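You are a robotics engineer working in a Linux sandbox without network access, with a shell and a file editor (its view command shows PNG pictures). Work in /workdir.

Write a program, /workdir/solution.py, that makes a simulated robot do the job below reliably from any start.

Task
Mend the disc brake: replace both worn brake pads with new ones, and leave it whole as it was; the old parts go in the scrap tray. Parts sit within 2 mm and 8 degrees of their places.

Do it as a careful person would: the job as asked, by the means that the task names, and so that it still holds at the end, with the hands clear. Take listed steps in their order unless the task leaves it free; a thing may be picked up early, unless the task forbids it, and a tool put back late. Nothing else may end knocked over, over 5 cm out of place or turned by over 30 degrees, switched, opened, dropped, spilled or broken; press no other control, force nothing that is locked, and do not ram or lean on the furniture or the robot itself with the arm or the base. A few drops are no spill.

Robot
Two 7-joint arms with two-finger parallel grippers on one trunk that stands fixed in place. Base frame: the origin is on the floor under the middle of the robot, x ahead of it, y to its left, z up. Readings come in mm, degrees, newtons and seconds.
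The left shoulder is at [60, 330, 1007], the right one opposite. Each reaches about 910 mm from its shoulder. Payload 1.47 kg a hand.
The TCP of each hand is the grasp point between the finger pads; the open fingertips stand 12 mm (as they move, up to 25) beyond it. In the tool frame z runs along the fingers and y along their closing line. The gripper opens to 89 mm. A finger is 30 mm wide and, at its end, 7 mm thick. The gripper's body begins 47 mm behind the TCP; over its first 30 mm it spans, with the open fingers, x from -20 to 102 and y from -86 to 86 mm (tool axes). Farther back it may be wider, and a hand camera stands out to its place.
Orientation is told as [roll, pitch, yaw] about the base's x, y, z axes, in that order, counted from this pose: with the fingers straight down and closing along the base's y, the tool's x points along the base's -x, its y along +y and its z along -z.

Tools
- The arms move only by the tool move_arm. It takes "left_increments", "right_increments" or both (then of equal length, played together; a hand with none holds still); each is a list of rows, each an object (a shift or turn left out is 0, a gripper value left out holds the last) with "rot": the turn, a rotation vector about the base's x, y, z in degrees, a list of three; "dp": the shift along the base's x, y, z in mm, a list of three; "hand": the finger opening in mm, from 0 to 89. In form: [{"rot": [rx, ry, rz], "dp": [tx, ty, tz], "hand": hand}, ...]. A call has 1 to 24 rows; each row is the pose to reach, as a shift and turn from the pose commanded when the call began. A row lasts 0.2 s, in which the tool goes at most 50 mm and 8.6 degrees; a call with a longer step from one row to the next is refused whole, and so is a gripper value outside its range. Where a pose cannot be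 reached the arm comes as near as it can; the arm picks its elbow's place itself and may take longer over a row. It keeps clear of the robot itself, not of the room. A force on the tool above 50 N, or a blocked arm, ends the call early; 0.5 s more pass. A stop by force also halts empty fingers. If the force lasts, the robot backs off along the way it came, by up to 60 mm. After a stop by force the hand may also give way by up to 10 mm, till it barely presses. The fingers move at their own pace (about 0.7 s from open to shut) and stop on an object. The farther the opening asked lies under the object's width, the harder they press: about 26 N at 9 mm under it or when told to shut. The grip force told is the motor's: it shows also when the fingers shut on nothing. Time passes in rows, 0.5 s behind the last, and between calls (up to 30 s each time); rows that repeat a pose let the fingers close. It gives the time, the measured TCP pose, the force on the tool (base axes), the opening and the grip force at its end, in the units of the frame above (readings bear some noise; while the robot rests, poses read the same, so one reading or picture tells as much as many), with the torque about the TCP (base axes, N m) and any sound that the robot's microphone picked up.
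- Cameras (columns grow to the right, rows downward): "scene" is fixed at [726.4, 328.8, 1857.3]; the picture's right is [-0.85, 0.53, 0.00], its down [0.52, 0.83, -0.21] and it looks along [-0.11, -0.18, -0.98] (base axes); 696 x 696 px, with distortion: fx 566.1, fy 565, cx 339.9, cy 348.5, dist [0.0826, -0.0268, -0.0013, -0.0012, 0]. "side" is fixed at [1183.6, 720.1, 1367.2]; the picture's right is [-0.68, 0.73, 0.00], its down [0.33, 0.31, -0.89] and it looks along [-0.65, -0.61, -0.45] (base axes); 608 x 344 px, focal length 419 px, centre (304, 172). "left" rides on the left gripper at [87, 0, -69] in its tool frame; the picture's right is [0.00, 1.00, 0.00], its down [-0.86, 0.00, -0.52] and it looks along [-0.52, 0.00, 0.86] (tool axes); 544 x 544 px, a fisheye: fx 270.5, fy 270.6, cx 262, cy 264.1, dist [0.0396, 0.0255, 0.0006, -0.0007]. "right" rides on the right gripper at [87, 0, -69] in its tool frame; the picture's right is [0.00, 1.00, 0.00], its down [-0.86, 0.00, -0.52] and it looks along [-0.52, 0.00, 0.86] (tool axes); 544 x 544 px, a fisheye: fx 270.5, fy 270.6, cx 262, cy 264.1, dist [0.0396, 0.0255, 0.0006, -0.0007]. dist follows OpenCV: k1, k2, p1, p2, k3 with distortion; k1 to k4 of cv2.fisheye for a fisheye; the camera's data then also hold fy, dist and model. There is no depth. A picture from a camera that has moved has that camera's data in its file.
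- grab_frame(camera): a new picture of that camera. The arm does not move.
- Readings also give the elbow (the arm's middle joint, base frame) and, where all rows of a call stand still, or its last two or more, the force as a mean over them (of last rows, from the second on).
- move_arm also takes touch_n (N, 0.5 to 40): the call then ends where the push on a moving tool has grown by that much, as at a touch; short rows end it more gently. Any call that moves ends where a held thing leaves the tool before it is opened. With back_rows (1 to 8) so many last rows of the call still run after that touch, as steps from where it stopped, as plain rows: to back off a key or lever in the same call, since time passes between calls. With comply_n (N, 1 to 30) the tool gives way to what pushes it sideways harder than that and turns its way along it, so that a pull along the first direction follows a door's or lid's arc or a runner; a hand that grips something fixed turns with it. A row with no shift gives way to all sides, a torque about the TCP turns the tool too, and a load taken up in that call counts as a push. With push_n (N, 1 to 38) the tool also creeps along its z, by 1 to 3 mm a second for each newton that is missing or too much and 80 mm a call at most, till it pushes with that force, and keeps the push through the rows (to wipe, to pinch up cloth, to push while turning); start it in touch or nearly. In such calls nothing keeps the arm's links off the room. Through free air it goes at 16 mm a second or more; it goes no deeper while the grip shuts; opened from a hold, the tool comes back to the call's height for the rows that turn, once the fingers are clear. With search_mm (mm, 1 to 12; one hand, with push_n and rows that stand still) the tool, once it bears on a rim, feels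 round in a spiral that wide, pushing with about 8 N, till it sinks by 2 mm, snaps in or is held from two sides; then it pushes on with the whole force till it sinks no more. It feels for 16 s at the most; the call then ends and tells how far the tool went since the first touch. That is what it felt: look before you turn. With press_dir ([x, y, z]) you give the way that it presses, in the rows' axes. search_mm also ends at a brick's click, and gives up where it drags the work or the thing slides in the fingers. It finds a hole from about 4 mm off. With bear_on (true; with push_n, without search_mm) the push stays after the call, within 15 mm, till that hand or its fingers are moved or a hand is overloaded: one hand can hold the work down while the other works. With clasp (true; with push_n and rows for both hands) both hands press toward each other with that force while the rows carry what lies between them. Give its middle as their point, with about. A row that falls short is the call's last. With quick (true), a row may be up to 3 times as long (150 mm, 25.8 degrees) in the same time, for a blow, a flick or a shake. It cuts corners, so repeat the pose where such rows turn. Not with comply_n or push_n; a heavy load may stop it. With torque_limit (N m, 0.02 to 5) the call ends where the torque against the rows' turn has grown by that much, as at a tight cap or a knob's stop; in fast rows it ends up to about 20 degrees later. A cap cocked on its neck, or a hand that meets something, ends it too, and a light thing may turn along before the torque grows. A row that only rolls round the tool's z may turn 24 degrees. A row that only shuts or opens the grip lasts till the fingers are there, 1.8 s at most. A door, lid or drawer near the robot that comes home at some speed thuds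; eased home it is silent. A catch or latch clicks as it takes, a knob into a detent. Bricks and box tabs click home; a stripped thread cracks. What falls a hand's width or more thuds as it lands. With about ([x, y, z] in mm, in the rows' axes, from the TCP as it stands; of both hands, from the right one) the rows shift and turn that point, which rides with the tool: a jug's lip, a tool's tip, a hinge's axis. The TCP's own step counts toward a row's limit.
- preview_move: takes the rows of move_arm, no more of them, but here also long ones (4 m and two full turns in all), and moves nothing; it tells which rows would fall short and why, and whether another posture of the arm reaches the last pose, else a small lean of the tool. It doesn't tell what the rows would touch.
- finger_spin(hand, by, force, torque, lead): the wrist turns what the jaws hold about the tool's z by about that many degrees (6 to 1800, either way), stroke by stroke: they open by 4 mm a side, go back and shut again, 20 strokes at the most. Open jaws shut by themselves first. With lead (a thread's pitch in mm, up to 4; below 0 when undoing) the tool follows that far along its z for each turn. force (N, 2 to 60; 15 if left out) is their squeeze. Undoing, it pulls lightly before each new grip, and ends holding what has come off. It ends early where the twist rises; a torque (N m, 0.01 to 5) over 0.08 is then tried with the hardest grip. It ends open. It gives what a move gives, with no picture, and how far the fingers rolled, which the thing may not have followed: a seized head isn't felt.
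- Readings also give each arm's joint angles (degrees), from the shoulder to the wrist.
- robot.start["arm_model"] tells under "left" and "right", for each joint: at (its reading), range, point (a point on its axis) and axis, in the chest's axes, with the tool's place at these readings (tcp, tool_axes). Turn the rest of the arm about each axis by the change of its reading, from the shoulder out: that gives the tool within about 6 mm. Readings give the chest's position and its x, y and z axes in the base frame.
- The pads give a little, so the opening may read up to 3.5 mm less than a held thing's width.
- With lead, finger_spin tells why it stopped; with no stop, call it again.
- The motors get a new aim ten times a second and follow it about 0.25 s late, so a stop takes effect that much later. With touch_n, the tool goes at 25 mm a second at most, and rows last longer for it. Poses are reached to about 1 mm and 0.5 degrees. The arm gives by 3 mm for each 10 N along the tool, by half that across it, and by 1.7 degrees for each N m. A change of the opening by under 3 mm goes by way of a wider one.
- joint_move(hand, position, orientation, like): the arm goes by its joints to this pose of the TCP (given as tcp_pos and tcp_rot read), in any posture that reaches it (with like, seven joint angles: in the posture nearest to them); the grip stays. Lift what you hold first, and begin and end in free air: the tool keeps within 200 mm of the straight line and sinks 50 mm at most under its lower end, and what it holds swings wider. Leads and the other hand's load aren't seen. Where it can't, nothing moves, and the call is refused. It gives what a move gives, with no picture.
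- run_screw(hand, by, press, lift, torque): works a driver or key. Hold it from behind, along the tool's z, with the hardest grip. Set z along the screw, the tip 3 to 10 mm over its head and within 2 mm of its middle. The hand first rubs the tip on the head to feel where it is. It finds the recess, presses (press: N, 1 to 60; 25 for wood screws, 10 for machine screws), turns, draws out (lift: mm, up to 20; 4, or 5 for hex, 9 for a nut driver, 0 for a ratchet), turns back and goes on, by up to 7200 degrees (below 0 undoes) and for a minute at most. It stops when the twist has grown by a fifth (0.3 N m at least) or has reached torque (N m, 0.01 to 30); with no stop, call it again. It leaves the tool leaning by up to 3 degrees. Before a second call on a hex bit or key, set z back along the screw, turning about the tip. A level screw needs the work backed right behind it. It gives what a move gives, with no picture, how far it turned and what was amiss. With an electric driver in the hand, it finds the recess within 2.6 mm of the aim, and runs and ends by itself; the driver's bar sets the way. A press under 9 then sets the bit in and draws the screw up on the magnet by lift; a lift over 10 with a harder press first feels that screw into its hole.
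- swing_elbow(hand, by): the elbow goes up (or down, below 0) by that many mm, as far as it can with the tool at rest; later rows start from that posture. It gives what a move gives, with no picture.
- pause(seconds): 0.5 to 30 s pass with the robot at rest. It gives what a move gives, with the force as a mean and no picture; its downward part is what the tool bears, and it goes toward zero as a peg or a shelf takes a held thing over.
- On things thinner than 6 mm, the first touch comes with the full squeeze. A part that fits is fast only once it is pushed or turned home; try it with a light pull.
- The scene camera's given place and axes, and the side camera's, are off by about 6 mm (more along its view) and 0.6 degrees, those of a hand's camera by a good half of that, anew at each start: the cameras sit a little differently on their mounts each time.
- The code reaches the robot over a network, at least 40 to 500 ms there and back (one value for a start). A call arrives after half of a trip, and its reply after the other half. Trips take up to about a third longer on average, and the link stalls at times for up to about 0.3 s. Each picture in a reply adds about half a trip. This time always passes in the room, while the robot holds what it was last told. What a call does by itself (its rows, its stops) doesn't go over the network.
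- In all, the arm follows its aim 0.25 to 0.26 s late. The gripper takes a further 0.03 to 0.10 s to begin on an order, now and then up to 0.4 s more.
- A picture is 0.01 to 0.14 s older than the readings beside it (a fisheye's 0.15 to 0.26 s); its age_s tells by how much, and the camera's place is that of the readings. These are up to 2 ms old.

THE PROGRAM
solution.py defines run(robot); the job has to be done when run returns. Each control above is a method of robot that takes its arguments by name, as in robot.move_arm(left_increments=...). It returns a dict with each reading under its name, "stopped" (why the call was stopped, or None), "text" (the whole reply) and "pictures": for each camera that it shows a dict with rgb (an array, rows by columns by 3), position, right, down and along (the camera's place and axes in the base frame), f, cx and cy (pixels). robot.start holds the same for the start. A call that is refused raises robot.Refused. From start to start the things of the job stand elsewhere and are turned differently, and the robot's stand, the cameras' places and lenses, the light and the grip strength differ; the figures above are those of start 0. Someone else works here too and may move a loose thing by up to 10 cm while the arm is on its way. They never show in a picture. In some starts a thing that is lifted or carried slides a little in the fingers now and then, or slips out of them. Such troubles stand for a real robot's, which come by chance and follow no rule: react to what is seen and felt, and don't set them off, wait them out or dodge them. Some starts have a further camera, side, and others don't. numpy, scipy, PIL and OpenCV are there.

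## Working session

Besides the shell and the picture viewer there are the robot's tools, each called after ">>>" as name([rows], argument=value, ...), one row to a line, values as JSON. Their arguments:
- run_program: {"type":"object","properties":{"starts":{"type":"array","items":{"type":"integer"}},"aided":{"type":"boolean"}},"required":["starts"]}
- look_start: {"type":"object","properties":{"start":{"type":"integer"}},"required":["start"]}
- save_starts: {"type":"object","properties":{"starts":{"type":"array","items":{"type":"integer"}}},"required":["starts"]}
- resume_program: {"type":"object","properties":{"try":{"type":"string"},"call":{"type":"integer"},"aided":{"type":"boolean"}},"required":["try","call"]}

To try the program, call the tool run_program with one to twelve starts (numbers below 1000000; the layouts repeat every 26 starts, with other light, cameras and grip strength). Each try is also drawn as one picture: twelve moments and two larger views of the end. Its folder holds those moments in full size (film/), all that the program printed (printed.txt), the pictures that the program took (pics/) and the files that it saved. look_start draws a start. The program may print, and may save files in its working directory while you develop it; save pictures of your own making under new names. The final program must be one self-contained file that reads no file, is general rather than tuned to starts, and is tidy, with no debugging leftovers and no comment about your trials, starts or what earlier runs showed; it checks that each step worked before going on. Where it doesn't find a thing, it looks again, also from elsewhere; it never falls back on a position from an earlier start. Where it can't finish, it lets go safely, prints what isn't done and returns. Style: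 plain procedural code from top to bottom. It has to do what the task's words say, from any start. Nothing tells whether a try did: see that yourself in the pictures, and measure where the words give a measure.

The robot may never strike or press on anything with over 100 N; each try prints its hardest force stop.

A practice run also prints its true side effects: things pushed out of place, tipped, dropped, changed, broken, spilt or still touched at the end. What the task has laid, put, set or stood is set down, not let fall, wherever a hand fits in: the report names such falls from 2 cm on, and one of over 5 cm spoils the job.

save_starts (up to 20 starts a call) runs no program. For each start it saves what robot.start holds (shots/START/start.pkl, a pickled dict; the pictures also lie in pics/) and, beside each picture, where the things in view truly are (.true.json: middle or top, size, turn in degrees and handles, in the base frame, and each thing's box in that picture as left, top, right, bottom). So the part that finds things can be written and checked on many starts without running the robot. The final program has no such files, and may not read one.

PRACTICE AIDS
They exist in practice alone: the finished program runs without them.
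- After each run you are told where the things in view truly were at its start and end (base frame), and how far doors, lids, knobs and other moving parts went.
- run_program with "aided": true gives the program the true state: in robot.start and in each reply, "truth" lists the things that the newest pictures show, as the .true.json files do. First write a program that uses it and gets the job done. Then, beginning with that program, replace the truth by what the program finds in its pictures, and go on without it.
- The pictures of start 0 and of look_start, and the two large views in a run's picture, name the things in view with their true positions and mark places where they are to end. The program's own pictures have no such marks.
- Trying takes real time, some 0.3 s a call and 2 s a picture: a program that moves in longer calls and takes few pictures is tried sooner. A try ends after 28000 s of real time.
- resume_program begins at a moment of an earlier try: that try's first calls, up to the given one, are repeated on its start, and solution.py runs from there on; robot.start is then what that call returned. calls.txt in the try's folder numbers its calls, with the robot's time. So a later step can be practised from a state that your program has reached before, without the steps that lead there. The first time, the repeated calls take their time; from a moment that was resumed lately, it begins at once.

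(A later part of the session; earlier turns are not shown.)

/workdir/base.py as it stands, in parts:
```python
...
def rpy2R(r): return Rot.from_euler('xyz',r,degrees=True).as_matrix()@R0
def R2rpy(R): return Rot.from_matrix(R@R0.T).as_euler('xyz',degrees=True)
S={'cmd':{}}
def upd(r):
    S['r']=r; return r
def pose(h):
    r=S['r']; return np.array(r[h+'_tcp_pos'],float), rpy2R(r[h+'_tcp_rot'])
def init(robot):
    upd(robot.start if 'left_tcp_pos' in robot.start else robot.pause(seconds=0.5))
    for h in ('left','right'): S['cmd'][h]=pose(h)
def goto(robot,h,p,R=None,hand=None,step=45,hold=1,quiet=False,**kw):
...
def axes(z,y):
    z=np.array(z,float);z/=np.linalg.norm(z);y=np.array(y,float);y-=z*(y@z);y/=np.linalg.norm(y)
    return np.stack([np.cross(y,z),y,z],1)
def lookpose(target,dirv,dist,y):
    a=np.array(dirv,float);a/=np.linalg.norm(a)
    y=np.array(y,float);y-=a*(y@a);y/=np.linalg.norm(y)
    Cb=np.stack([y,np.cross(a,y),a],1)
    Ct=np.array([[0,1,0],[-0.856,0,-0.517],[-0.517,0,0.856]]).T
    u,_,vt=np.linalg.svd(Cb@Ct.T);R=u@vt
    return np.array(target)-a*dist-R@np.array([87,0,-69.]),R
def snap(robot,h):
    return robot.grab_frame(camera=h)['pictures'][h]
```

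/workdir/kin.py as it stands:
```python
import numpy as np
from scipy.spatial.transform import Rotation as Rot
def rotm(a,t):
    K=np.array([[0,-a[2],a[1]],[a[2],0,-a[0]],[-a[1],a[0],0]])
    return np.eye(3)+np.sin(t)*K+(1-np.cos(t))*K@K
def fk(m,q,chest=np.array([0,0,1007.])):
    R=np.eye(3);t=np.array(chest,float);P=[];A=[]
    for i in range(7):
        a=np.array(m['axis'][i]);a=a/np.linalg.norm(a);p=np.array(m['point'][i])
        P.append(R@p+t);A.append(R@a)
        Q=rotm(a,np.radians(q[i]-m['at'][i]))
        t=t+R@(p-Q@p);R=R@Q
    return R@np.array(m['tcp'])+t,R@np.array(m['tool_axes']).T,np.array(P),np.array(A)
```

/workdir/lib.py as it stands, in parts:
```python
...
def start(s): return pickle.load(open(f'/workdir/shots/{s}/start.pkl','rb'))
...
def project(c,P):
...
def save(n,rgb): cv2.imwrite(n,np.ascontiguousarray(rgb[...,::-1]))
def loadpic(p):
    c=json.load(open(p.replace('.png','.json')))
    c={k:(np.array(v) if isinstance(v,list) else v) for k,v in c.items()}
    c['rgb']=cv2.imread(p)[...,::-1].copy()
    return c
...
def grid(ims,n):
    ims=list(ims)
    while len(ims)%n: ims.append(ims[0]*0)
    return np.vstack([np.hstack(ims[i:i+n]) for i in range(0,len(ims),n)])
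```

```bash
cd /workdir; cut -c1-330 runs/004_start15/printed.txt | grep -v "stops so far" | head -40; grep -a "^w " runs/004_start15/printed.txt; grep -a "'stopped'" runs/004_start15/printed.txt | cut -c1-700;  python3 -c "
from lib import *
fs=sorted(glob.glob('runs/004_start15/pics/*left.png'))[1:]
print(fs)
save('v/a.png',grid([loadpic(f)['rgb'] for f in fs],3))
"
```

```text
right goto [ 400. -200. 1100.] err [ 1.1 -1.   0.5] [0.  0.1 0. ] [58.0, -25.4, -28.5, 116.0, -11.8, 86.7, -147.4] F [-0.3, 0.0, -0.7] T [-0.01, -0.02, 0.01] w 88.6 0.0 1.2
right goto [ 600. -120. 1000.] err [ 0.5 -0.7  3.1] [0. 0. 0.] [48.9, 24.3, -35.7, 83.8, 14.2, 76.5, -167.7] F [0.0, 0.4, 0.4] T [0.03, -0.02, 0.03] w 88.6 0.1 3.4
stopped stopped in row 4 (right hand): the force on the tool passed its limit at 56 N (the readings are from after the stop); the commanded pose is now the measured one
right goto [ 600. -100.  870.] err [17.6 -4.  86.2] [ 0.88 -6.5  -0.35] [52.9, 25.3, -37.0, 92.5, 15.5, 61.2, -167.0] F [0.0, 1.4, 2.6] T [-0.11, -0.02, 0.02] w 88.6 0.0 4.8
   TXT stopped in row 4 (right hand): the force on the tool passed its limit at 56 N (the readings are from after the stop); the commanded pose is now the measured one
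right goto [ 617.6 -104.   956.2] err [-0.9 -0.1  0.3] [0.  0.8 0.1] [52.4, 25.6, -36.8, 91.7, 15.8, 62.3, -167.3] F [-0.1, 1.1, 3.7] T [-0.1, -0.06, 0.06] w 88.6 0.0 6.4
stopped stopped in row 3 (right hand): the force on the tool passed its limit at 63 N (the readings are from after the stop); the commanded pose is now the measured one
right goto [ 600. -100.  850.] err [ 25.   -0.4 103.5] [ 0.37 -4.8   0.16] [54.2, 23.5, -36.7, 96.7, 13.6, 53.5, -165.8] F [-1.9, 1.1, 3.5] T [-0.15, -0.19, 0.02] w 88.6 0.0 7.7
   TXT stopped in row 3 (right hand): the force on the tool passed its limit at 63 N (the readings are from after the stop); the commanded pose is now the measured one
stopped stopped in row 4 (right hand): the force on the tool changed by as much as was asked; the commanded pose now lies on the row's line, as far along as the tool got
right goto [ 600. -100.  825.] err [ 25.3   0.1 128.9] [ 0.39  0.3  -0.02] [53.6, 23.6, -36.2, 96.4, 14.0, 53.8, -166.0] F [-1.2, 1.2, 2.0] T [-0.04, -0.14, -0.05] w 88.6 0.0 9.2
   TXT stopped in row 4 (right hand): the force on the tool changed by as much as was asked; the commanded pose now lies on the row's line, as far along as the tool got
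w 89 [625.1, -100.9, 954.4] [-0.8, 0.0, 1.5] 88.6
stopped stopped in row 3 (right hand): the force on the tool passed its limit at 67 N (the readings are from after the stop); the commanded pose is now the measured one
right goto [ 600. -100.  870.] err [26.5  2.6 79.6] [ 0.83 -5.41  0.01] [55.0, 20.4, -35.4, 103.1, 11.0, 44.2, -163.6] F [-0.4, 0.6, -0.1] T [-0.07, -0.01, -0.03] w 88.6 0.0 11.4
   TXT stopped in row 3 (right hand): the force on the tool passed its limit at 67 N (the readings are from after the stop); the commanded pose is now the measured one
right goto [626.5 -97.4 949.6] err [ 0.5 -0.3  1.5] [ 0.39  0.5  -0.09] [54.4, 20.6, -35.2, 102.5, 11.6, 45.0, -164.1] F [-1.3, 0.2, 0.8] T [-0.08, -0.12, 0.0] w 70.2 0.0 13.2
stopped stopped in row 3 (right hand): the force on the tool passed its limit at 56 N (the readings are from after the stop); the commanded pose is now the measured one
right goto [ 600. -100.  850.] err [26.6  4.6 97.8] [ 0.52 -2.91 -0.62] [55.4, 19.0, -34.8, 106.3, 8.7, 39.2, -161.1] F [0.1, 0.5, -0.1] T [-0.01, -0.02, 0.02] w 70.2 0.1 14.6
   TXT stopped in row 3 (right hand): the force on the tool passed its limit at 56 N (the readings are from after the stop); the commanded pose is now the measured one
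stopped stopped in row 3 (right hand): the force on the tool changed by as much as was asked; the commanded pose now lies on the row's line, as far along as the tool got
right goto [ 600. -100.  825.] err [ 26.9   4.1 123.4] [0.67 0.28 0.43] [54.6, 18.8, -34.1, 106.4, 9.7, 39.2, -162.3] F [-0.2, -0.2, 0.8] T [-0.03, -0.07, -0.01] w 72.1 0.1 15.8
   TXT stopped in row 3 (right hand): the force on the tool changed by as much as was asked; the commanded pose now lies on the row's line, as far along as the tool got
w 70 [627.1, -96.0, 948.5] [-0.7, -0.2, -0.8] 72.1
stopped stopped in row 3 (right hand): the force on the tool passed its limit at 60 N (the readings are from after the stop); the commanded pose is now the measured one
right goto [ 600. -100.  870.] err [21.   4.7 68.7] [-0.06 -2.6  -0.1 ] [54.7, 17.1, -32.9, 111.0, 6.3, 33.3, -159.3] F [-3.4, 1.0, -7.3] T [0.04, -0.44, 0.0] w 72.1 0.0 18.1
   TXT stopped in row 3 (right hand): the force on the tool passed its limit at 60 N (the readings are from after the stop); the commanded pose is now the measured one
right goto [621.  -95.3 938.7] err [ 4.1 -0.7  6.6] [ 0.62 -1.12 -0.24] [54.7, 16.7, -33.1, 110.9, 6.3, 32.6, -159.2] F [-0.1, 0.3, 0.3] T [0.0, 0.01, 0.0] w 49.6 0.1 20.1
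right goto [ 600. -100.  850.] err [ 4.4 -0.7  4.9] [ 0.62 -1.12 -0.24] [53.4, 22.4, -29.7, 120.3, 12.9, 18.3, -162.9] F [0.3, 0.5, 0.6] T [-0.02, -0.03, 0.0] w 49.6 0.0 21.8
stopped stopped in row 9 (right hand): the force on the tool changed by as much as was asked; the commanded pose now lies on the row's line, as far along as the tool got
right goto [ 600. -100.  825.] err [ 3.9 -0.5 24. ] [ 0.53 -1.01 -0.27] [50.4, 22.4, -26.6, 120.6, 10.2, 17.3, -160.8] F [0.0, 0.0, -0.2] T [0.02, -0.03, 0.0] w 49.6 0.1 24.2
   TXT stopped in row 9 (right hand): the force on the tool changed by as much as was asked; the commanded pose now lies on the row's line, as far along as the tool got
w 50 [603.9, -100.5, 849.0] [-0.1, -1.0, 1.5] 49.6
right goto [ 600. -100.  870.] err [-1.   1.4  0.1] [ 0.09 -0.1   0.04] [52.4, 19.3, -28.6, 120.9, 7.4, 19.8, -158.6] F [0.0, -0.1, 0.7] T [0.02, -0.01, -0.02] w 49.6 0.1 26.4
right goto [ 600. -100.  870.] err [-0.8  1.3  0.2] [ 0.09 -0.1   0.04] [52.4, 19.3, -28.6, 120.9, 7.4, 19.9, -158.6] F [-0.3, -1.0, 1.0] T [-0.05, -0.02, 0.0] w 34.5 0.1 28.2
right goto [ 600. -100.  850.] err [-0.5  1.4 -0.1] [ 0.09 -0.    0.04] [50.6, 21.7, -26.5, 121.4, 9.0, 17.1, -159.6] F [0.8, 0.3, -0.2] T [0.0, -0.01, 0.01] w 34.5 0.0 29.4
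stopped stopped in row 3 (right hand): the force on the tool changed by as much as was asked; the commanded pose now lies on the row's line, as far along as the tool got
right goto [ 600. -100.  825.] err [-0.5  1.  24.8] [0. 0. 0.] [50.6, 21.6, -26.5, 121.4, 8.8, 17.1, -159.4] F [0.6, 0.2, 0.1] T [-0.03, 0.01, -0.02] w 34.5 0.1 30.7
   TXT stopped in row 3 (right hand): the force on the tool changed by as much as was asked; the commanded pose now lies on the row's line, as far along as the tool got
w 35 [599.0, -99.9, 849.9] [-0.9, 0.4, 0.4] 34.5
w 89 [625.1, -100.9, 954.4] [-0.8, 0.0, 1.5] 88.6
w 70 [627.1, -96.0, 948.5] [-0.7, -0.2, -0.8] 72.1
w 50 [603.9, -100.5, 849.0] [-0.1, -1.0, 1.5] 49.6
w 35 [599.0, -99.9, 849.9] [-0.9, 0.4, 0.4] 34.5
w 20 [600.5, -103.0, 850.3] [-0.5, 0.0, 0.8] 19.9
w 10 [600.0, -97.4, 849.5] [0.3, 0.4, -0.2] 9.6
w 0 [600.4, -99.6, 848.4] [-0.3, -0.2, -0.1] 0.0
{'stopped': None, 'text': 'left hand would fall short: row 1 (row 1: joint 7 at its end (1 is at the shoulder); short by 6.0 mm and 6.0 degrees; another posture of the arm reaches the last pose)', 'left hand would fall short': 'row 1 (row 1: joint 7 at its end (1 is at the shoulder); short by 6.0 mm and 6.0 degrees; another posture of the arm reaches the last pose)', 'truth': [{'name': 'pad spacer', 'centre': [450.0, 10.0, 920.0], 'size': [28.0, 14.0, 52.0], 'yaw': -90.0, 'tilt': 0, 'foot_top_z': [894.0, 946.0]}, {'name': 'new brake pad', 'centre': [434.0, 137.0, 827.0], 'size': [34.0, 14.0, 42.0], 'yaw': -39.0, 'tilt': 95, 'foot_top_z': [818.0, 836.0]}, {'name': 'new brake pad', 'centre': [
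{'stopped': None, 'text': 'every row is in reach', 'every row is in reach': '', 'truth': [{'name': 'pad spacer', 'centre': [450.0, 10.0, 920.0], 'size': [28.0, 14.0, 52.0], 'yaw': -90.0, 'tilt': 0, 'foot_top_z': [894.0, 946.0]}, {'name': 'new brake pad', 'centre': [434.0, 137.0, 827.0], 'size': [34.0, 14.0, 42.0], 'yaw': -39.0, 'tilt': 95, 'foot_top_z': [818.0, 836.0]}, {'name': 'new brake pad', 'centre': [528.0, -110.0, 827.0], 'size': [34.0, 14.0, 42.0], 'yaw': 26.0, 'tilt': 95, 'foot_top_z': [818.0, 836.0]}, {'name': 'pad pin', 'centre': [444.0, 10.0, 915.0], 'size': [11.0, 11.0, 47.0], 'yaw': -90.0, 'tilt': 90, 'foot_top_z': [909.0, 921.0]}, {'name': 'worn brake pad', 'centre': [460.0, 1
['runs/004_start15/pics/061_left.png', 'runs/004_start15/pics/064_left.png', 'runs/004_start15/pics/068_left.png', 'runs/004_start15/pics/070_left.png', 'runs/004_start15/pics/072_left.png', 'runs/004_start15/pics/075_left.png']
```

View /workdir/v/a.png

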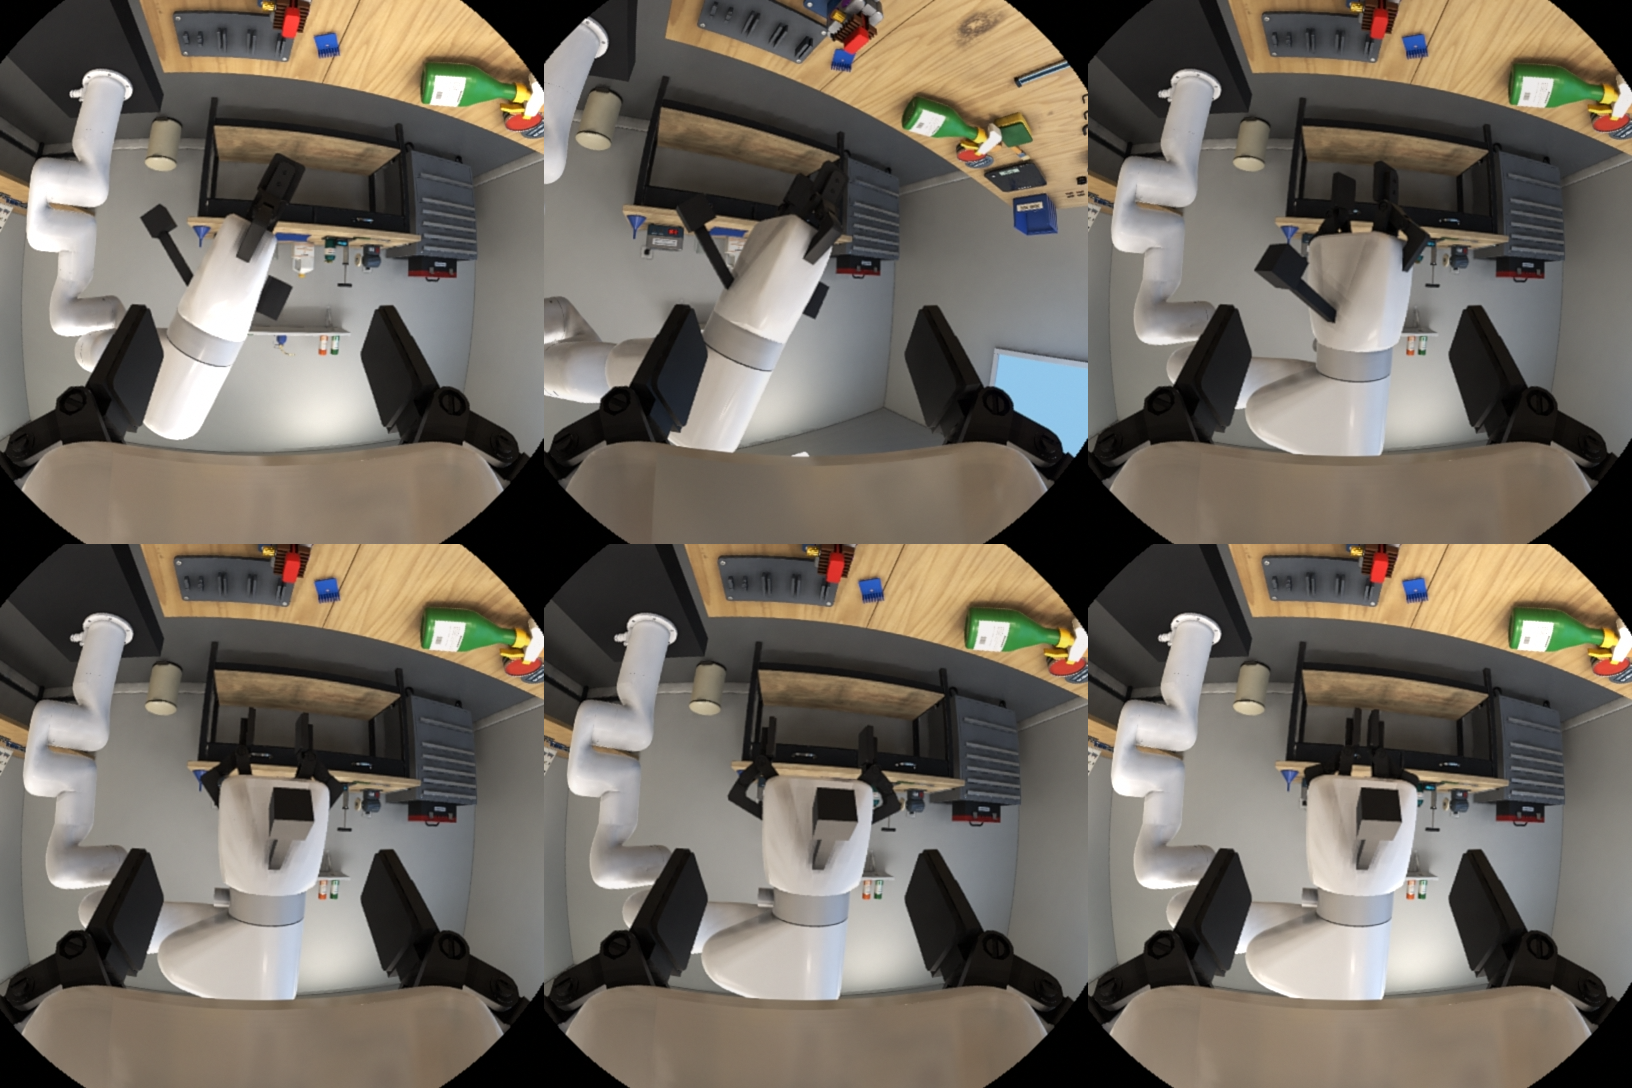

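```bash
cd /workdir; cat >> kin.py <<'E'
def ik(m,p,R,q0,iters=60):
    q=np.array(q0,float);rg=np.array(m['range'])
    for _ in range(iters):
        t,Rt,P,A=fk(m,q)
        e=np.r_[p-t,200*Rot.from_matrix(R@Rt.T).as_rotvec()]
        if np.linalg.norm(e)<0.02: return q,True
        J=np.r_[np.cross(A,t-P).T,200*A.T]
        dq=np.degrees(J.T@np.linalg.solve(J@J.T+25*np.eye(6),e))
        dq*=min(1,15/np.abs(dq).max())
        q=np.clip(q+dq,rg[:,0]+3,rg[:,1]-3)
    return q,False
E
cat >> base.py <<'E'
def jmove(robot,h,p,R,like=None):
    kw={} if like is None else {'like':[float(v) for v in like]}
    t0=S['r']['t']
    try: r=upd(robot.joint_move(hand=h,position=[float(v) for v in p],orientation=[float(v) for v in R2rpy(R)],**kw))
    except robot.Refused as e:
        print('REFUSED',e); return
    q,Rq=pose(h); S['cmd'][h]=(np.array(p,float),R)
    print(h,'jmove',np.round(p,1),'err',np.round(q-p,1),Rot.from_matrix(Rq@R.T).as_rotvec(degrees=True),r[h+'_joint angles'],like,r['stopped'],r['t']-t0)
    for l in r['text'].split('\n'):
        if not (l.startswith('left_') or l.startswith('right_') or l.startswith('chest') or l.startswith('t:') or 'joints allow' in l): print('   TXT',l)
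E
cat base.py kin.py > solution.py; cat >> solution.py <<'E'
def run(robot):
    init(robot); M=robot.start['arm_model']
    h='right'
    goto(robot,h,[480,-15,1000],rpy2R([0,0,0]))
    goto(robot,h,[480,-15,860],rpy2R([0,0,0]))
    for w in (89,70,50,35,20,10,0):
        goto(robot,h,[480,-15,860],rpy2R([0,0,0]),hand=w,hold=4,quiet=True)
        snap(robot,h)
        goto(robot,h,[480,-15,850],quiet=True)
        r=goto(robot,h,[480,-15,826],step=1.1,touch_n=3,quiet=True)
        r=upd(robot.pause(seconds=0.5)); print('w',w,r['right_tcp_pos'],r['right_tcp_rot'],r['right_contact_force'],r['right_gripper_width'])
        goto(robot,h,[480,-15,860],quiet=True)
    goto(robot,h,[450,-60,1100],rpy2R([0,0,0]),hand=45)
    l='left'
    goto(robot,l,[400,200,1250])
    p,R=lookpose([450,-60,1190],[0.3,-1,0],200,[-1,0,0])
    q,ok=ik(M[l],p,R,S['r']['left_joint angles']); print(q,ok,fk(M[l],q)[2])
    p,R=lookpose([450,-60,1190],[0.5,-1,0],200,[1,0,0])
    q,ok=ik(M[l],p,R,S['r']['left_joint angles']); print(q,ok,fk(M[l],q)[2])
    jmove(robot,l,p,R,q); snap(robot,l)
    for yaw in (-26.6,-71.6,-116.6,-206.6,-296.6):
        R=rpy2R([0,0,yaw+2*26.6]);q=np.array(S['r']['right_joint angles']); 
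        if yaw<-26.7: q[6]+=prev-yaw
        prev=yaw
        q,ok=ik(M[h],np.array([450,-60,1100.]),R,q)
        jmove(robot,h,[450,-60,1100],R,q); snap(robot,l)
        if yaw==-116.6:
            for w in (89,10,45):
                goto(robot,h,None,hand=w,hold=4); snap(robot,l)
    jmove(robot,h,[650,10,900],rpy2R([0,0,0])) if False else None
E
```

```text
(no output)
```

>>> run_program(starts=[9])

```text
start 9: the program ran to its end; ended at 79 s after 64 calls; force stops 0; side effects: none; picture: runs/005_start9/film.png
truly, at the start (base frame, mm): pad spacer middle [650.0, 10.0, 920.0], turned -90.0 degrees; new brake pad middle [487.0, -136.0, 833.0], turned -131.0 degrees; new brake pad middle [543.0, 5.0, 827.0], turned -90.0 degrees; pad pin middle [644.0, 10.0, 915.0], turned -90.0 degrees; worn brake pad middle [660.0, 10.0, 911.0], turned -90.0 degrees; worn brake pad middle [640.0, 10.0, 911.0], turned 90.0 degrees; scrap top [535.0, 145.0, 824.0], turned -90.0 degrees; scrap tray middle [535.0, 145.0, 835.0], turned -90.0 degrees
truly, at the end (base frame, mm): pad spacer middle [650.0, 10.0, 920.0], turned -90.0 degrees; new brake pad middle [487.0, -136.0, 833.0], turned -131.0 degrees; new brake pad middle [543.0, 5.0, 827.0], turned -90.0 degrees; pad pin middle [644.0, 10.0, 915.0], turned -90.0 degrees; worn brake pad middle [660.0, 10.0, 911.0], turned -90.0 degrees; worn brake pad middle [640.0, 10.0, 911.0], turned 90.0 degrees; scrap top [535.0, 145.0, 824.0], turned -90.0 degrees; scrap tray middle [535.0, 145.0, 835.0], turned -90.0 degrees
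truly, parts that move: spray bottle trigger turns from 0 (shut) to 20 (open) degrees: -0 at the start, -0 to -0 on the way, -0 at the end
oto [ 450.  -60. 1100.] err [ 0.3 -0.7  0.3] [-0.1  0.1  0.1] [52.2, -0.3, -17.6, 95.4, -0.1, 85.1, -145.4] F [0.6, -0.3, -0.8] T [0.0, -0.04, 0.02] w 44.7 0.1 56.5
left goto [ 400.  200. 1250.] err [-0.5 -0.2  0. ] [0. 0. 0.] [53.3, -12.9, -25.1, 80.9, -5.8, 110.7, -153.3] F [-1.1, -0.3, -0.5] T [0.0, 0.02, -0.02] w 89.0 0.0 57.8
[  58.63  -14.3   -41.51  152.64  128.85   90.53 -154.24] True [[  60.    330.   1007.  ]
 [  60.    330.   1007.  ]
 [  22.29  391.75 1290.91]
 [  71.84  377.34 1300.62]
 [ 319.92  258.64 1082.16]
 [ 319.92  258.64 1082.16]
 [ 385.57  154.73 1073.76]]
[ 100.53  -57.86  -44.69  131.05  -43.66   37.42 -172.  ] True [[  60.    330.   1007.  ]
 [  60.    330.   1007.  ]
 [ 105.32  573.93 1162.85]
 [ 138.    547.65 1194.45]
 [ 304.69  254.29 1292.01]
 [ 304.69  254.29 1292.01]
 [ 349.75  140.52 1306.24]]
left jmove [ 407.1   25.8 1228.8] err [-0.4  0.4 -0.1] [-0.16  0.03  0.06] [5.4, -11.5, 9.6, 101.2, -126.8, -55.6, -65.4] [ 100.53  -57.86  -44.69  131.05  -43.66   37.42 -172.  ] None 4.5
right jmove [ 450  -60 1100] err [ 0.1  0.1 -0.1] [-0.18  0.13 -0.1 ] [51.6, -0.3, -16.8, 95.3, -0.2, 85.1, -171.6] [  52.36   -0.45  -17.57   95.58   -0.14   84.86 -171.79] None 1.4000000000000057
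right jmove [ 450  -60 1100] err [ 0.2  0.2 -0.4] [-0.13 -0.06  0.1 ] [50.4, -0.4, -15.5, 95.6, -0.2, 84.8, -126.8] [  51.59   -0.45  -16.81   95.58   -0.13   84.86 -126.8 ] None 1.7000000000000028
right jmove [ 450  -60 1100] err [ 0.2  0.3 -0.2] [-0.22 -0.    0.1 ] [49.1, -0.3, -14.3, 95.4, -0.2, 85.0, -81.8] [ 50.34  -0.45 -15.56  95.58  -0.12  84.86 -81.81] None 1.6999999999999886
right goto [ 450.  -60. 1100.] err [ 0.2  0.3 -0.3] [-0.22 -0.    0.1 ] [49.1, -0.3, -14.3, 95.4, -0.2, 85.0, -81.9] F [-0.4, -0.1, -0.9] T [0.02, 0.02, 0.02] w 88.7 0.1 69.2
right goto [ 450.  -60. 1100.] err [ 0.2  0.3 -0.3] [-0.22 -0.    0.1 ] [49.1, -0.3, -14.3, 95.4, -0.2, 85.0, -81.9] F [0.7, -0.6, -0.2] T [0.0, -0.01, -0.02] w 9.7 0.1 71.4
right goto [ 450.  -60. 1100.] err [ 0.2  0.3 -0.3] [-0.22 -0.    0.1 ] [49.1, -0.3, -14.3, 95.4, -0.2, 85.0, -81.9] F [-0.2, 0.1, 0.2] T [0.03, 0.0, 0.0] w 44.7 0.0 73.5
right jmove [ 450  -60 1100] err [ 0.3 -0.3  0.2] [-0.09 -0.04 -0.2 ] [46.7, -0.4, -12.0, 95.5, -0.1, 85.0, 8.3] [ 49.08  -0.45 -14.32  95.59  -0.11  84.86   8.18] None 2.5999999999999943
right jmove [ 450  -60 1100] err [0.1 0.1 0. ] [0.  0.  0.1] [44.4, -0.4, -9.7, 95.5, 0.0, 84.9, 98.0] [ 46.73  -0.45 -11.97  95.59  -0.1   84.86  98.17] None 2.6000000000000085
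```

```bash
cd /workdir; grep -a "^w " runs/005_start9/printed.txt; cat >> lib.py <<'E'
from scipy.spatial.transform import Rotation as Rot
R0=np.diag([-1.,1,-1])
def rpy2R(r): return Rot.from_euler('xyz',r,degrees=True).as_matrix()@R0
def virt(c,target,up,f,size):
    # re-render as a pinhole camera looking at target
    a=np.array(target,float)-c['position'];a/=np.linalg.norm(a)
    r=np.cross(a,up);r/=np.linalg.norm(r);d=np.cross(a,r)
    W,H=size
    X,Y=np.meshgrid((np.arange(W)-W/2)/f,(np.arange(H)-H/2)/f)
    P=c['position']+100*(a+X[...,None]*r+Y[...,None]*d)
    uv=project(c,P.reshape(-1,3)).reshape(H,W,2).astype(np.float32)
    return dict(rgb=cv2.remap(c['rgb'],uv[...,0],uv[...,1],cv2.INTER_CUBIC),position=c['position'],right=r,down=d,along=a,f=f,cx=W/2,cy=H/2)
def planeview(c,o,ex,ey,xr,yr,res,gamma=1,gridstep=10):
    # picture on the plane o+x*ex+y*ey; y upward
    xs=np.arange(xr[0],xr[1],1/res);ys=np.arange(yr[1],yr[0],-1/res)
    X,Y=np.meshgrid(xs,ys)
    P=np.array(o,float)+X[...,None]*np.array(ex)+Y[...,None]*np.array(ey)
    uv=project(c,P.reshape(-1,3)).reshape(*X.shape,2).astype(np.float32)
    im=cv2.remap(c['rgb'],uv[...,0],uv[...,1],cv2.INTER_CUBIC)
    im=(255*(im/255.)**gamma).astype(np.uint8)
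    if gridstep:
        ov=im.copy()
        for x in np.arange(np.ceil(xr[0]/gridstep)*gridstep,xr[1],gridstep):
            u=int(round((x-xr[0])*res));cv2.line(ov,(u,0),(u,im.shape[0]),(0,255,0),1)
        for y in np.arange(np.ceil(yr[0]/gridstep)*gridstep,yr[1],gridstep):
            v=int(round((yr[1]-y)*res));cv2.line(ov,(0,v),(im.shape[1],v),(0,255,0),1)
        im=cv2.addWeighted(ov,0.35,im,0.65,0)
        for x in np.arange(np.ceil(xr[0]/gridstep)*gridstep,xr[1],gridstep):
            u=int(round((x-xr[0])*res));cv2.putText(im,'%g'%x,(u+1,12),0,0.38,(255,255,0),1)
        for y in np.arange(np.ceil(yr[0]/gridstep)*gridstep,yr[1],gridstep):
            v=int(round((yr[1]-y)*res));cv2.putText(im,'%g'%y,(0,v-1),0,0.38,(255,255,0),1)
    return im
E
python3 -c "
from lib import *
fs=sorted(glob.glob('runs/005_start9/pics/*left.png'))[1:]
print(fs)
P=[loadpic(f) for f in fs]
ims=[]
for i,yaw,ax in ((1,26.6,0),(3,-63.4,1),(4,-63.4,1),(5,-63.4,1),(7,-153.4,0)):
    R=rpy2R([0,0,yaw])
    ims.append(planeview(P[i],[450,-60,1100],R[:,ax],[0,0,1],(-120,120),(-40,260),2.6,0.7,20))
save('v/a.png',grid(ims,3))
"
```

```text
w 89 [480.1, -14.4, 832.2] [0.0, 0.0, 0.0] [-0.9, -1.2, -0.8] 88.9
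w 70 [480.2, -15.2, 838.7] [0.0, 0.0, 0.0] [-0.1, -0.3, -0.2] 70.0
w 50 [480.1, -14.8, 842.8] [0.0, 0.0, 0.0] [-0.2, -0.4, 0.0] 50.0
w 35 [479.4, -15.2, 844.6] [0.0, 0.0, 0.0] [0.1, 0.7, 0.1] 34.7
w 20 [480.6, -15.9, 845.3] [0.0, 0.0, 0.0] [0.5, 0.5, -0.3] 20.2
w 10 [480.0, -14.3, 845.1] [0.0, 0.0, 0.0] [0.3, -0.5, 0.0] 10.3
w 0 [480.2, -15.0, 844.4] [0.0, 0.0, 0.0] [0.0, -0.3, -0.1] 0.1
['runs/005_start9/pics/057_left.png', 'runs/005_start9/pics/060_left.png', 'runs/005_start9/pics/062_left.png', 'runs/005_start9/pics/064_left.png', 'runs/005_start9/pics/067_left.png', 'runs/005_start9/pics/069_left.png', 'runs/005_start9/pics/071_left.png', 'runs/005_start9/pics/074_left.png', 'runs/005_start9/pics/076_left.png']
```

View /workdir/v/a.png

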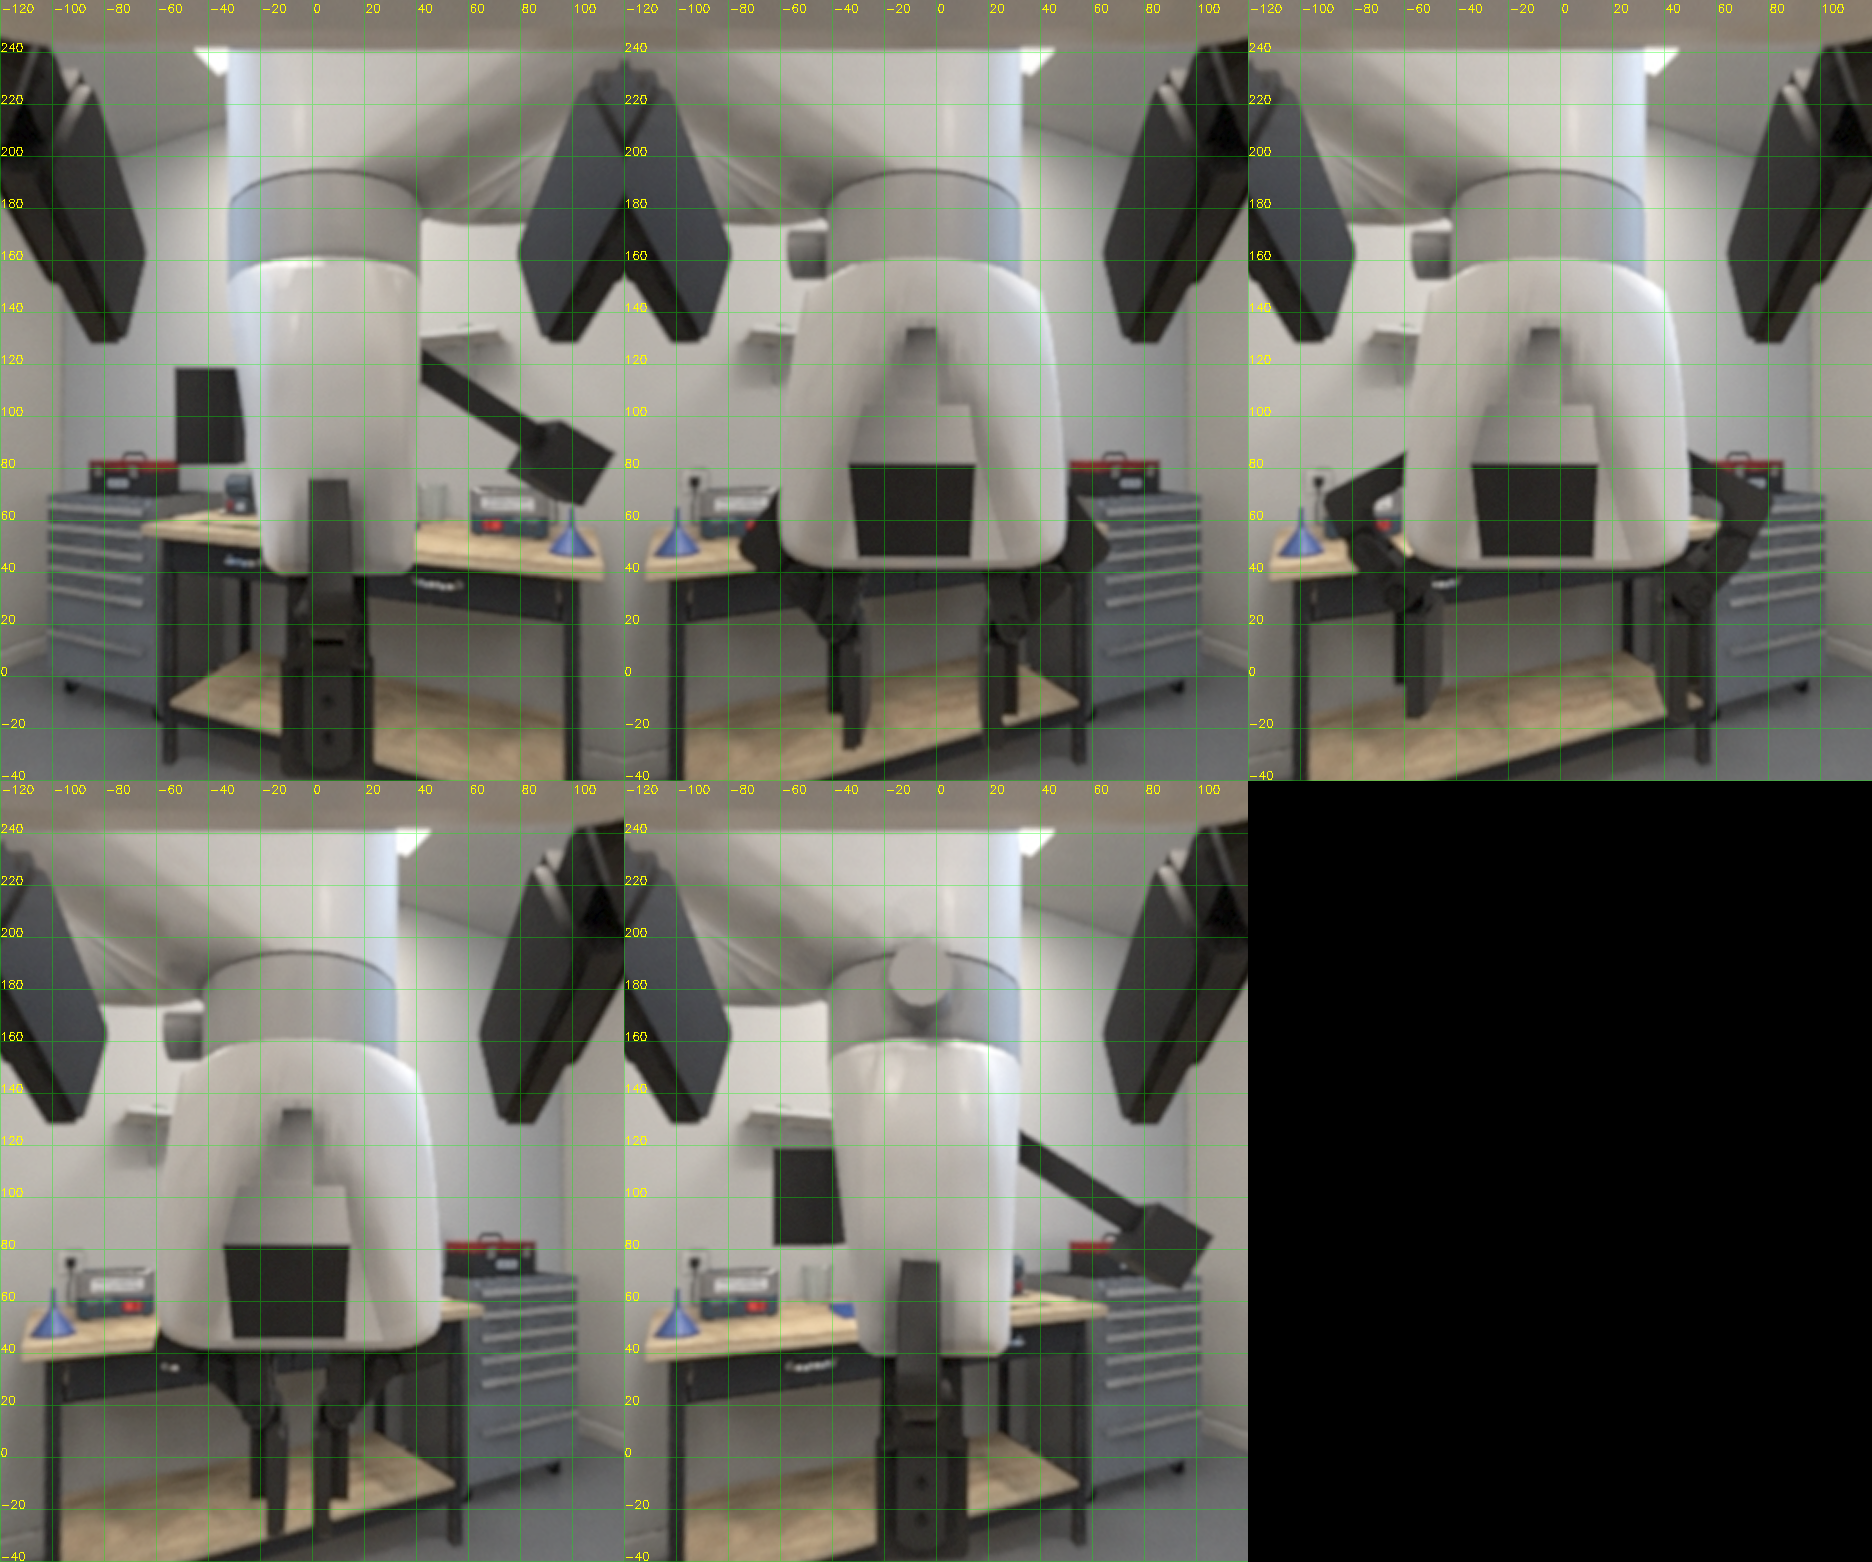

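```bash
cd /workdir; cat > ba.py <<'E'
from lib import *
from scipy.optimize import least_squares
def corr(c,m):
    # m: 3 shift + 3 rotvec(deg) in the camera's axes
    A=np.stack([c['right'],c['down'],c['along']],1)
    u,_,vt=np.linalg.svd(A);A=u@vt
    B=A@Rot.from_rotvec(np.radians(m[3:6])).as_matrix()
    d=dict(c);d['position']=c['position']+A@m[:3];d['right'],d['down'],d['along']=B.T
    return d
def blob(c,P,rad=3.0,search=8):
    # bright disc near P
    res=4;h=search+6
    im=planeview(c,P,[1,0,0],[0,1,0],(-h,h),(-h,h),res,1,0).astype(np.float32).min(2)
    n=int(5*res);yy,xx=np.mgrid[-n:n+1,-n:n+1]/res
    T=np.clip((rad-np.hypot(xx,yy))*1.5+.5,0,1).astype(np.float32)
    s=cv2.matchTemplate(im,T,cv2.TM_CCOEFF_NORMED)
    j,i=np.unravel_index(s.argmax(),s.shape)
    if s[j,i]<0.8 or min(i,j)<1 or max(i,j)>=len(s)-1: return None
    di=(s[j,i+1]-s[j,i-1])/(2*(2*s[j,i]-s[j,i+1]-s[j,i-1]));dj=(s[j+1,i]-s[j-1,i])/(2*(2*s[j,i]-s[j+1,i]-s[j-1,i]))
    Q=np.array(P)+[-h+(i+di+n)/res,h-(j+dj+n)/res,0]
    uv=project(c,Q)[0]
    if min(uv)<8 or max(uv)>536: return None
    return uv
def adjust(C,B,free=True,m=None):
    m=np.zeros(6) if m is None else m;B=np.array(B,float)
    for it in range(3):
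        obs=[(i,k,blob(corr(c,m),b,search=8 if it==0 else 3)) for i,c in enumerate(C) for k,b in enumerate(B)]
        obs=[o for o in obs if o[2] is not None]
        def f(x):
            cc=[corr(c,x[:6]) for c in C];P=x[6:].reshape(-1,3)
            w=np.array([.01,.01,5]) if free else np.array([5,5,5.])
            return np.r_[np.concatenate([project(cc[i],P[k])[0]-uv for i,k,uv in obs]),((P-B0)*w).ravel()]
        if it==0:B0=B.copy()
        r=least_squares(f,np.r_[m,B.ravel()],loss='soft_l1',f_scale=.5)
        m=r.x[:6];B=r.x[6:].reshape(-1,3)
    e=r.fun[:2*len(obs)].reshape(-1,2)
    print(len(obs),'rms',np.sqrt((e**2).mean()),'med',np.median(np.abs(e)),'m',m.round(2))
    return m,B,obs,e
E
python3 -c "
from lib import *
L=lambda n: loadpic(f'runs/003_start0/pics/{n:03d}_right.png')
save('v/a.png',np.hstack([planeview(L(n),[550,10,826],[0,-1,0],[1,0,0],(-80,190),(-160,60),3.2,0.7,20) for n in (3,23)]))
"
```

```text
(no output)
```

View /workdir/v/a.png

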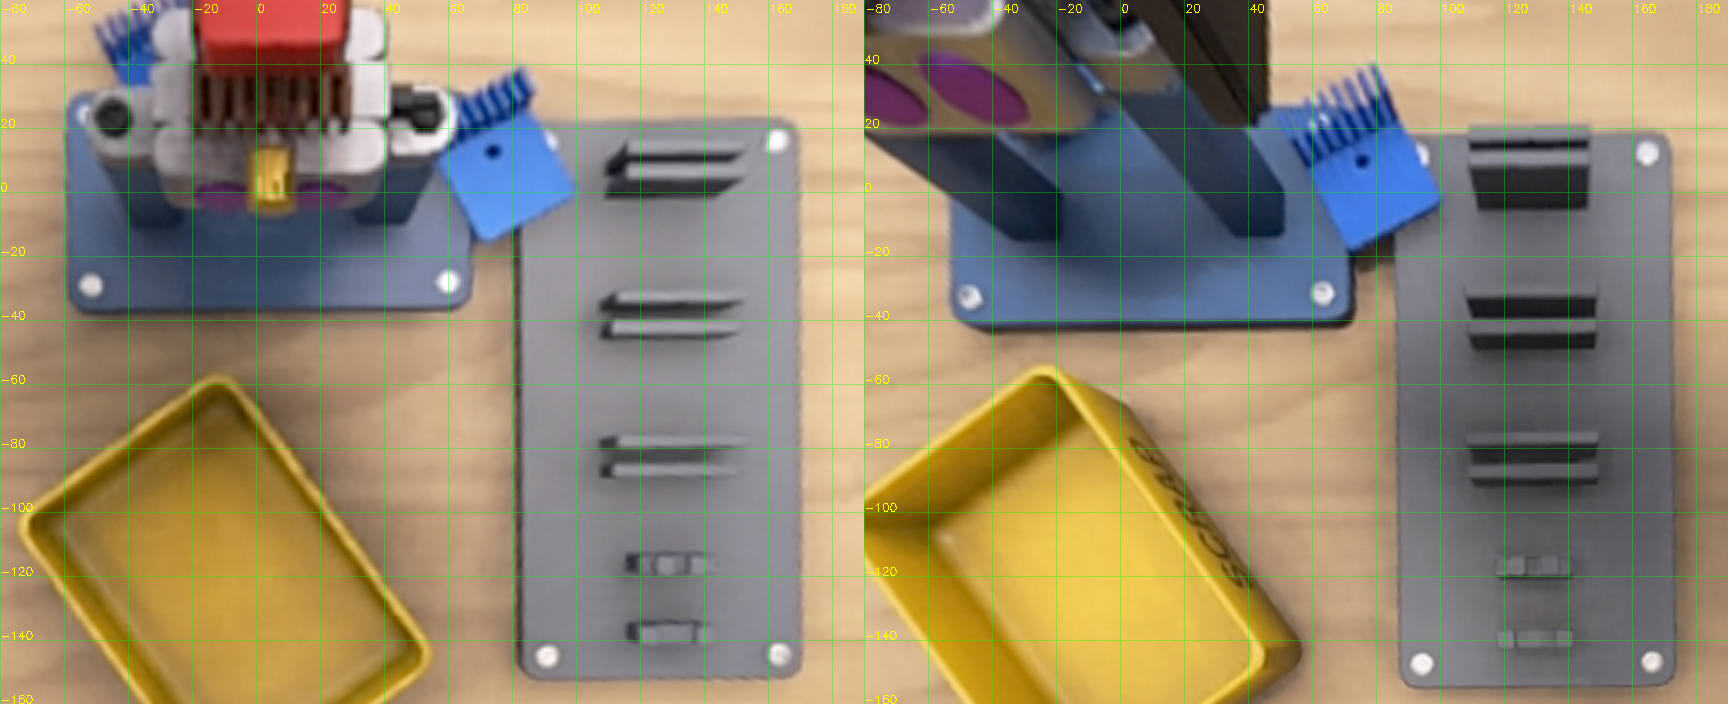

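```bash
cd /workdir; cat > t1.py <<'E'
from ba import *
np.set_printoptions(precision=2,suppress=True)
C=[loadpic(f) for f in sorted(glob.glob('runs/003_start0/pics/*right.png'))[1:]]
B=np.array([[-28,55,828],[-28,-55,828],[28,55,828],[28,-55,828],[13,-89,826],[13,-161,826],[-147,-89,826],[-147,-161,826]])+[550,10,0]
m,B,obs,e=adjust(C,B)
print(B-[550,10,0])
def f(x):
    cc=[corr(c,x[:6]) for c in C];P=x[6:].reshape(-1,3)
    return np.concatenate([project(cc[i],P[k])[0]-uv for i,k,uv in obs])
r=least_squares(f,np.r_[m,B.ravel()],loss='soft_l1',f_scale=.5)
print(r.x[:6]);print(r.x[6:].reshape(-1,3)-[550,10,0]);e=r.fun.reshape(-1,2);print(np.median(np.abs(e)))
for i in range(len(C)):
    s=[j for j,o in enumerate(obs) if o[0]==i]; print(i,len(s),e[s].mean(0),e[s].std(0))
np.save('m003.npy',r.x[:6])
E
python3 t1.py
```

```text
52 rms 0.4160651252175582 med 0.2890897108718633 m [ 2.64  3.83 -5.78 -0.04  0.01  0.48]
[[ -27.34   55.48  827.97]
 [ -27.14  -58.09  827.92]
 [  26.65   55.35  827.99]
 [  27.3   -56.99  828.  ]
 [  13.    -89.    826.  ]
 [  17.43 -163.01  826.12]
 [-146.96  -88.66  826.02]
 [-146.96 -162.97  826.  ]]
[ 2.81 -4.55  8.96  0.07 -0.06  0.47]
[[ -27.15   55.88  809.95]
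 [ -26.92  -57.99  809.94]
 [  26.93   55.67  810.06]
 [  16.44  -34.5   890.27]
 [ 162.35 -253.43  946.25]
 [  17.09 -162.75  810.15]
 [-146.74  -88.71  809.66]
 [-146.81 -162.85  809.38]]
0.17037777632627638
0 5 [-0.17 -0.34] [0.11 0.22]
1 4 [-0.15  0.  ] [0.11 0.12]
2 4 [ 0.73 -0.15] [0.27 0.16]
3 5 [-0.18  0.26] [0.22 0.17]
4 3 [-0.18  0.33] [0.06 0.06]
5 4 [ 0.1 -0. ] [0.09 0.14]
6 4 [-0.12 -0.03] [0.11 0.11]
7 5 [0.35 0.1 ] [0.23 0.28]
8 3 [-0.26  0.55] [0.28 0.13]
9 2 [-0.52 -0.4 ] [0.26 0.19]
10 3 [ 0.22 -0.31] [0.13 0.08]
11 5 [0.17 0.03] [0.23 0.11]
12 5 [-0.04 -0.07] [0.14 0.08]
```

```bash
cd /workdir; cat >> kin.py <<'E'
def ikpref(m,p,R,side):
    best=None
    az=np.degrees(np.arctan2(p[1]-330*side,p[0]-60))*(-side)
    for j7 in (-120,0,120):
        q=np.array([az,15,0,80,0,70,j7],float)
        for k in range(4):
            q[2]=0
            q,ok=ik(m,p,R,q)
        if ok and (best is None or abs(q[6])+3*abs(q[2])<abs(best[6])+3*abs(best[2])): best=q
    return best
def viewpose(T,az,tilt,dist,off=0):
    a=np.radians(az);t=np.radians(tilt)
    z=np.array([np.cos(a)*np.sin(t),np.sin(a)*np.sin(t),-np.cos(t)])
    R=axes(z,[-np.sin(a),np.cos(a),0])
    return np.array(T)-R@np.array([87-off,0,dist-69.]),R
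E
cat base.py kin.py > solution.py; cat >> solution.py <<'E'
def run(robot):
    init(robot); M=robot.start['arm_model']
    h='right'
    goto(robot,'left',[250,330,1280])
    O=np.array([550,10,0.])
    def view(T,az,tilt,dist,off=10):
        p,R=viewpose(O+T,az,tilt,dist,off)
        q=ikpref(M[h],p,R,-1)
        if q is None: print('no ik',T,az,tilt); return
        up=p+[0,0,max(0,1050-p[2])]
        q2,ok=ik(M[h],up,R,q)
        if ok: jmove(robot,h,up,R,q2)
        else: print('no up'); return
        goto(robot,h,p,R,hold=3); print('    pred',ik(M[h],p,R,q2)[0]); snap(robot,h)
        goto(robot,h,up,R,quiet=True)
    view([-60,-60,826],0,0,220,30)
    view([-60,-60,826],0,30,220,30)
    view([-125,-125,830],0,0,110)
    view([-125,-125,830],0,40,100)
    view([-20,-125,830],0,0,110)
    view([-20,-125,830],0,40,110)
    view([0,0,910],0,45,100)
    view([-60,-60,826],-90,0,220,30)
    view([-60,-60,826],180,0,220,30)
    view([-125,-125,830],180,20,110)
    view([-60,-60,826],90,0,220,30)
    view([-110,-125,830],90,45,110,0)
    view([-20,-125,830],90,45,110,0)
    view([0,0,910],90,45,110,0)
    R=rpy2R([0,0,0]);p=O+[-33,0,1050]
    jmove(robot,h,p,R,ikpref(M[h],p,R,-1))
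    goto(robot,h,O+[-33.5,0,960],hand=24,hold=3); snap(robot,h)
    goto(robot,h,O+[-33.5,0,934],step=5,touch_n=6)
    goto(robot,h,None,hand=0,hold=3); snap(robot,h)
    for u in (-34.5,-35.5,-36.5,-37.5,-38.5,-40,-42,-45,-50,-60,-75):
        goto(robot,h,O+[u,0,934],hold=2)
    snap(robot,h)
    goto(robot,h,O+[-75,0,1000],hold=3); snap(robot,h)
E
```

```text
(no output)
```

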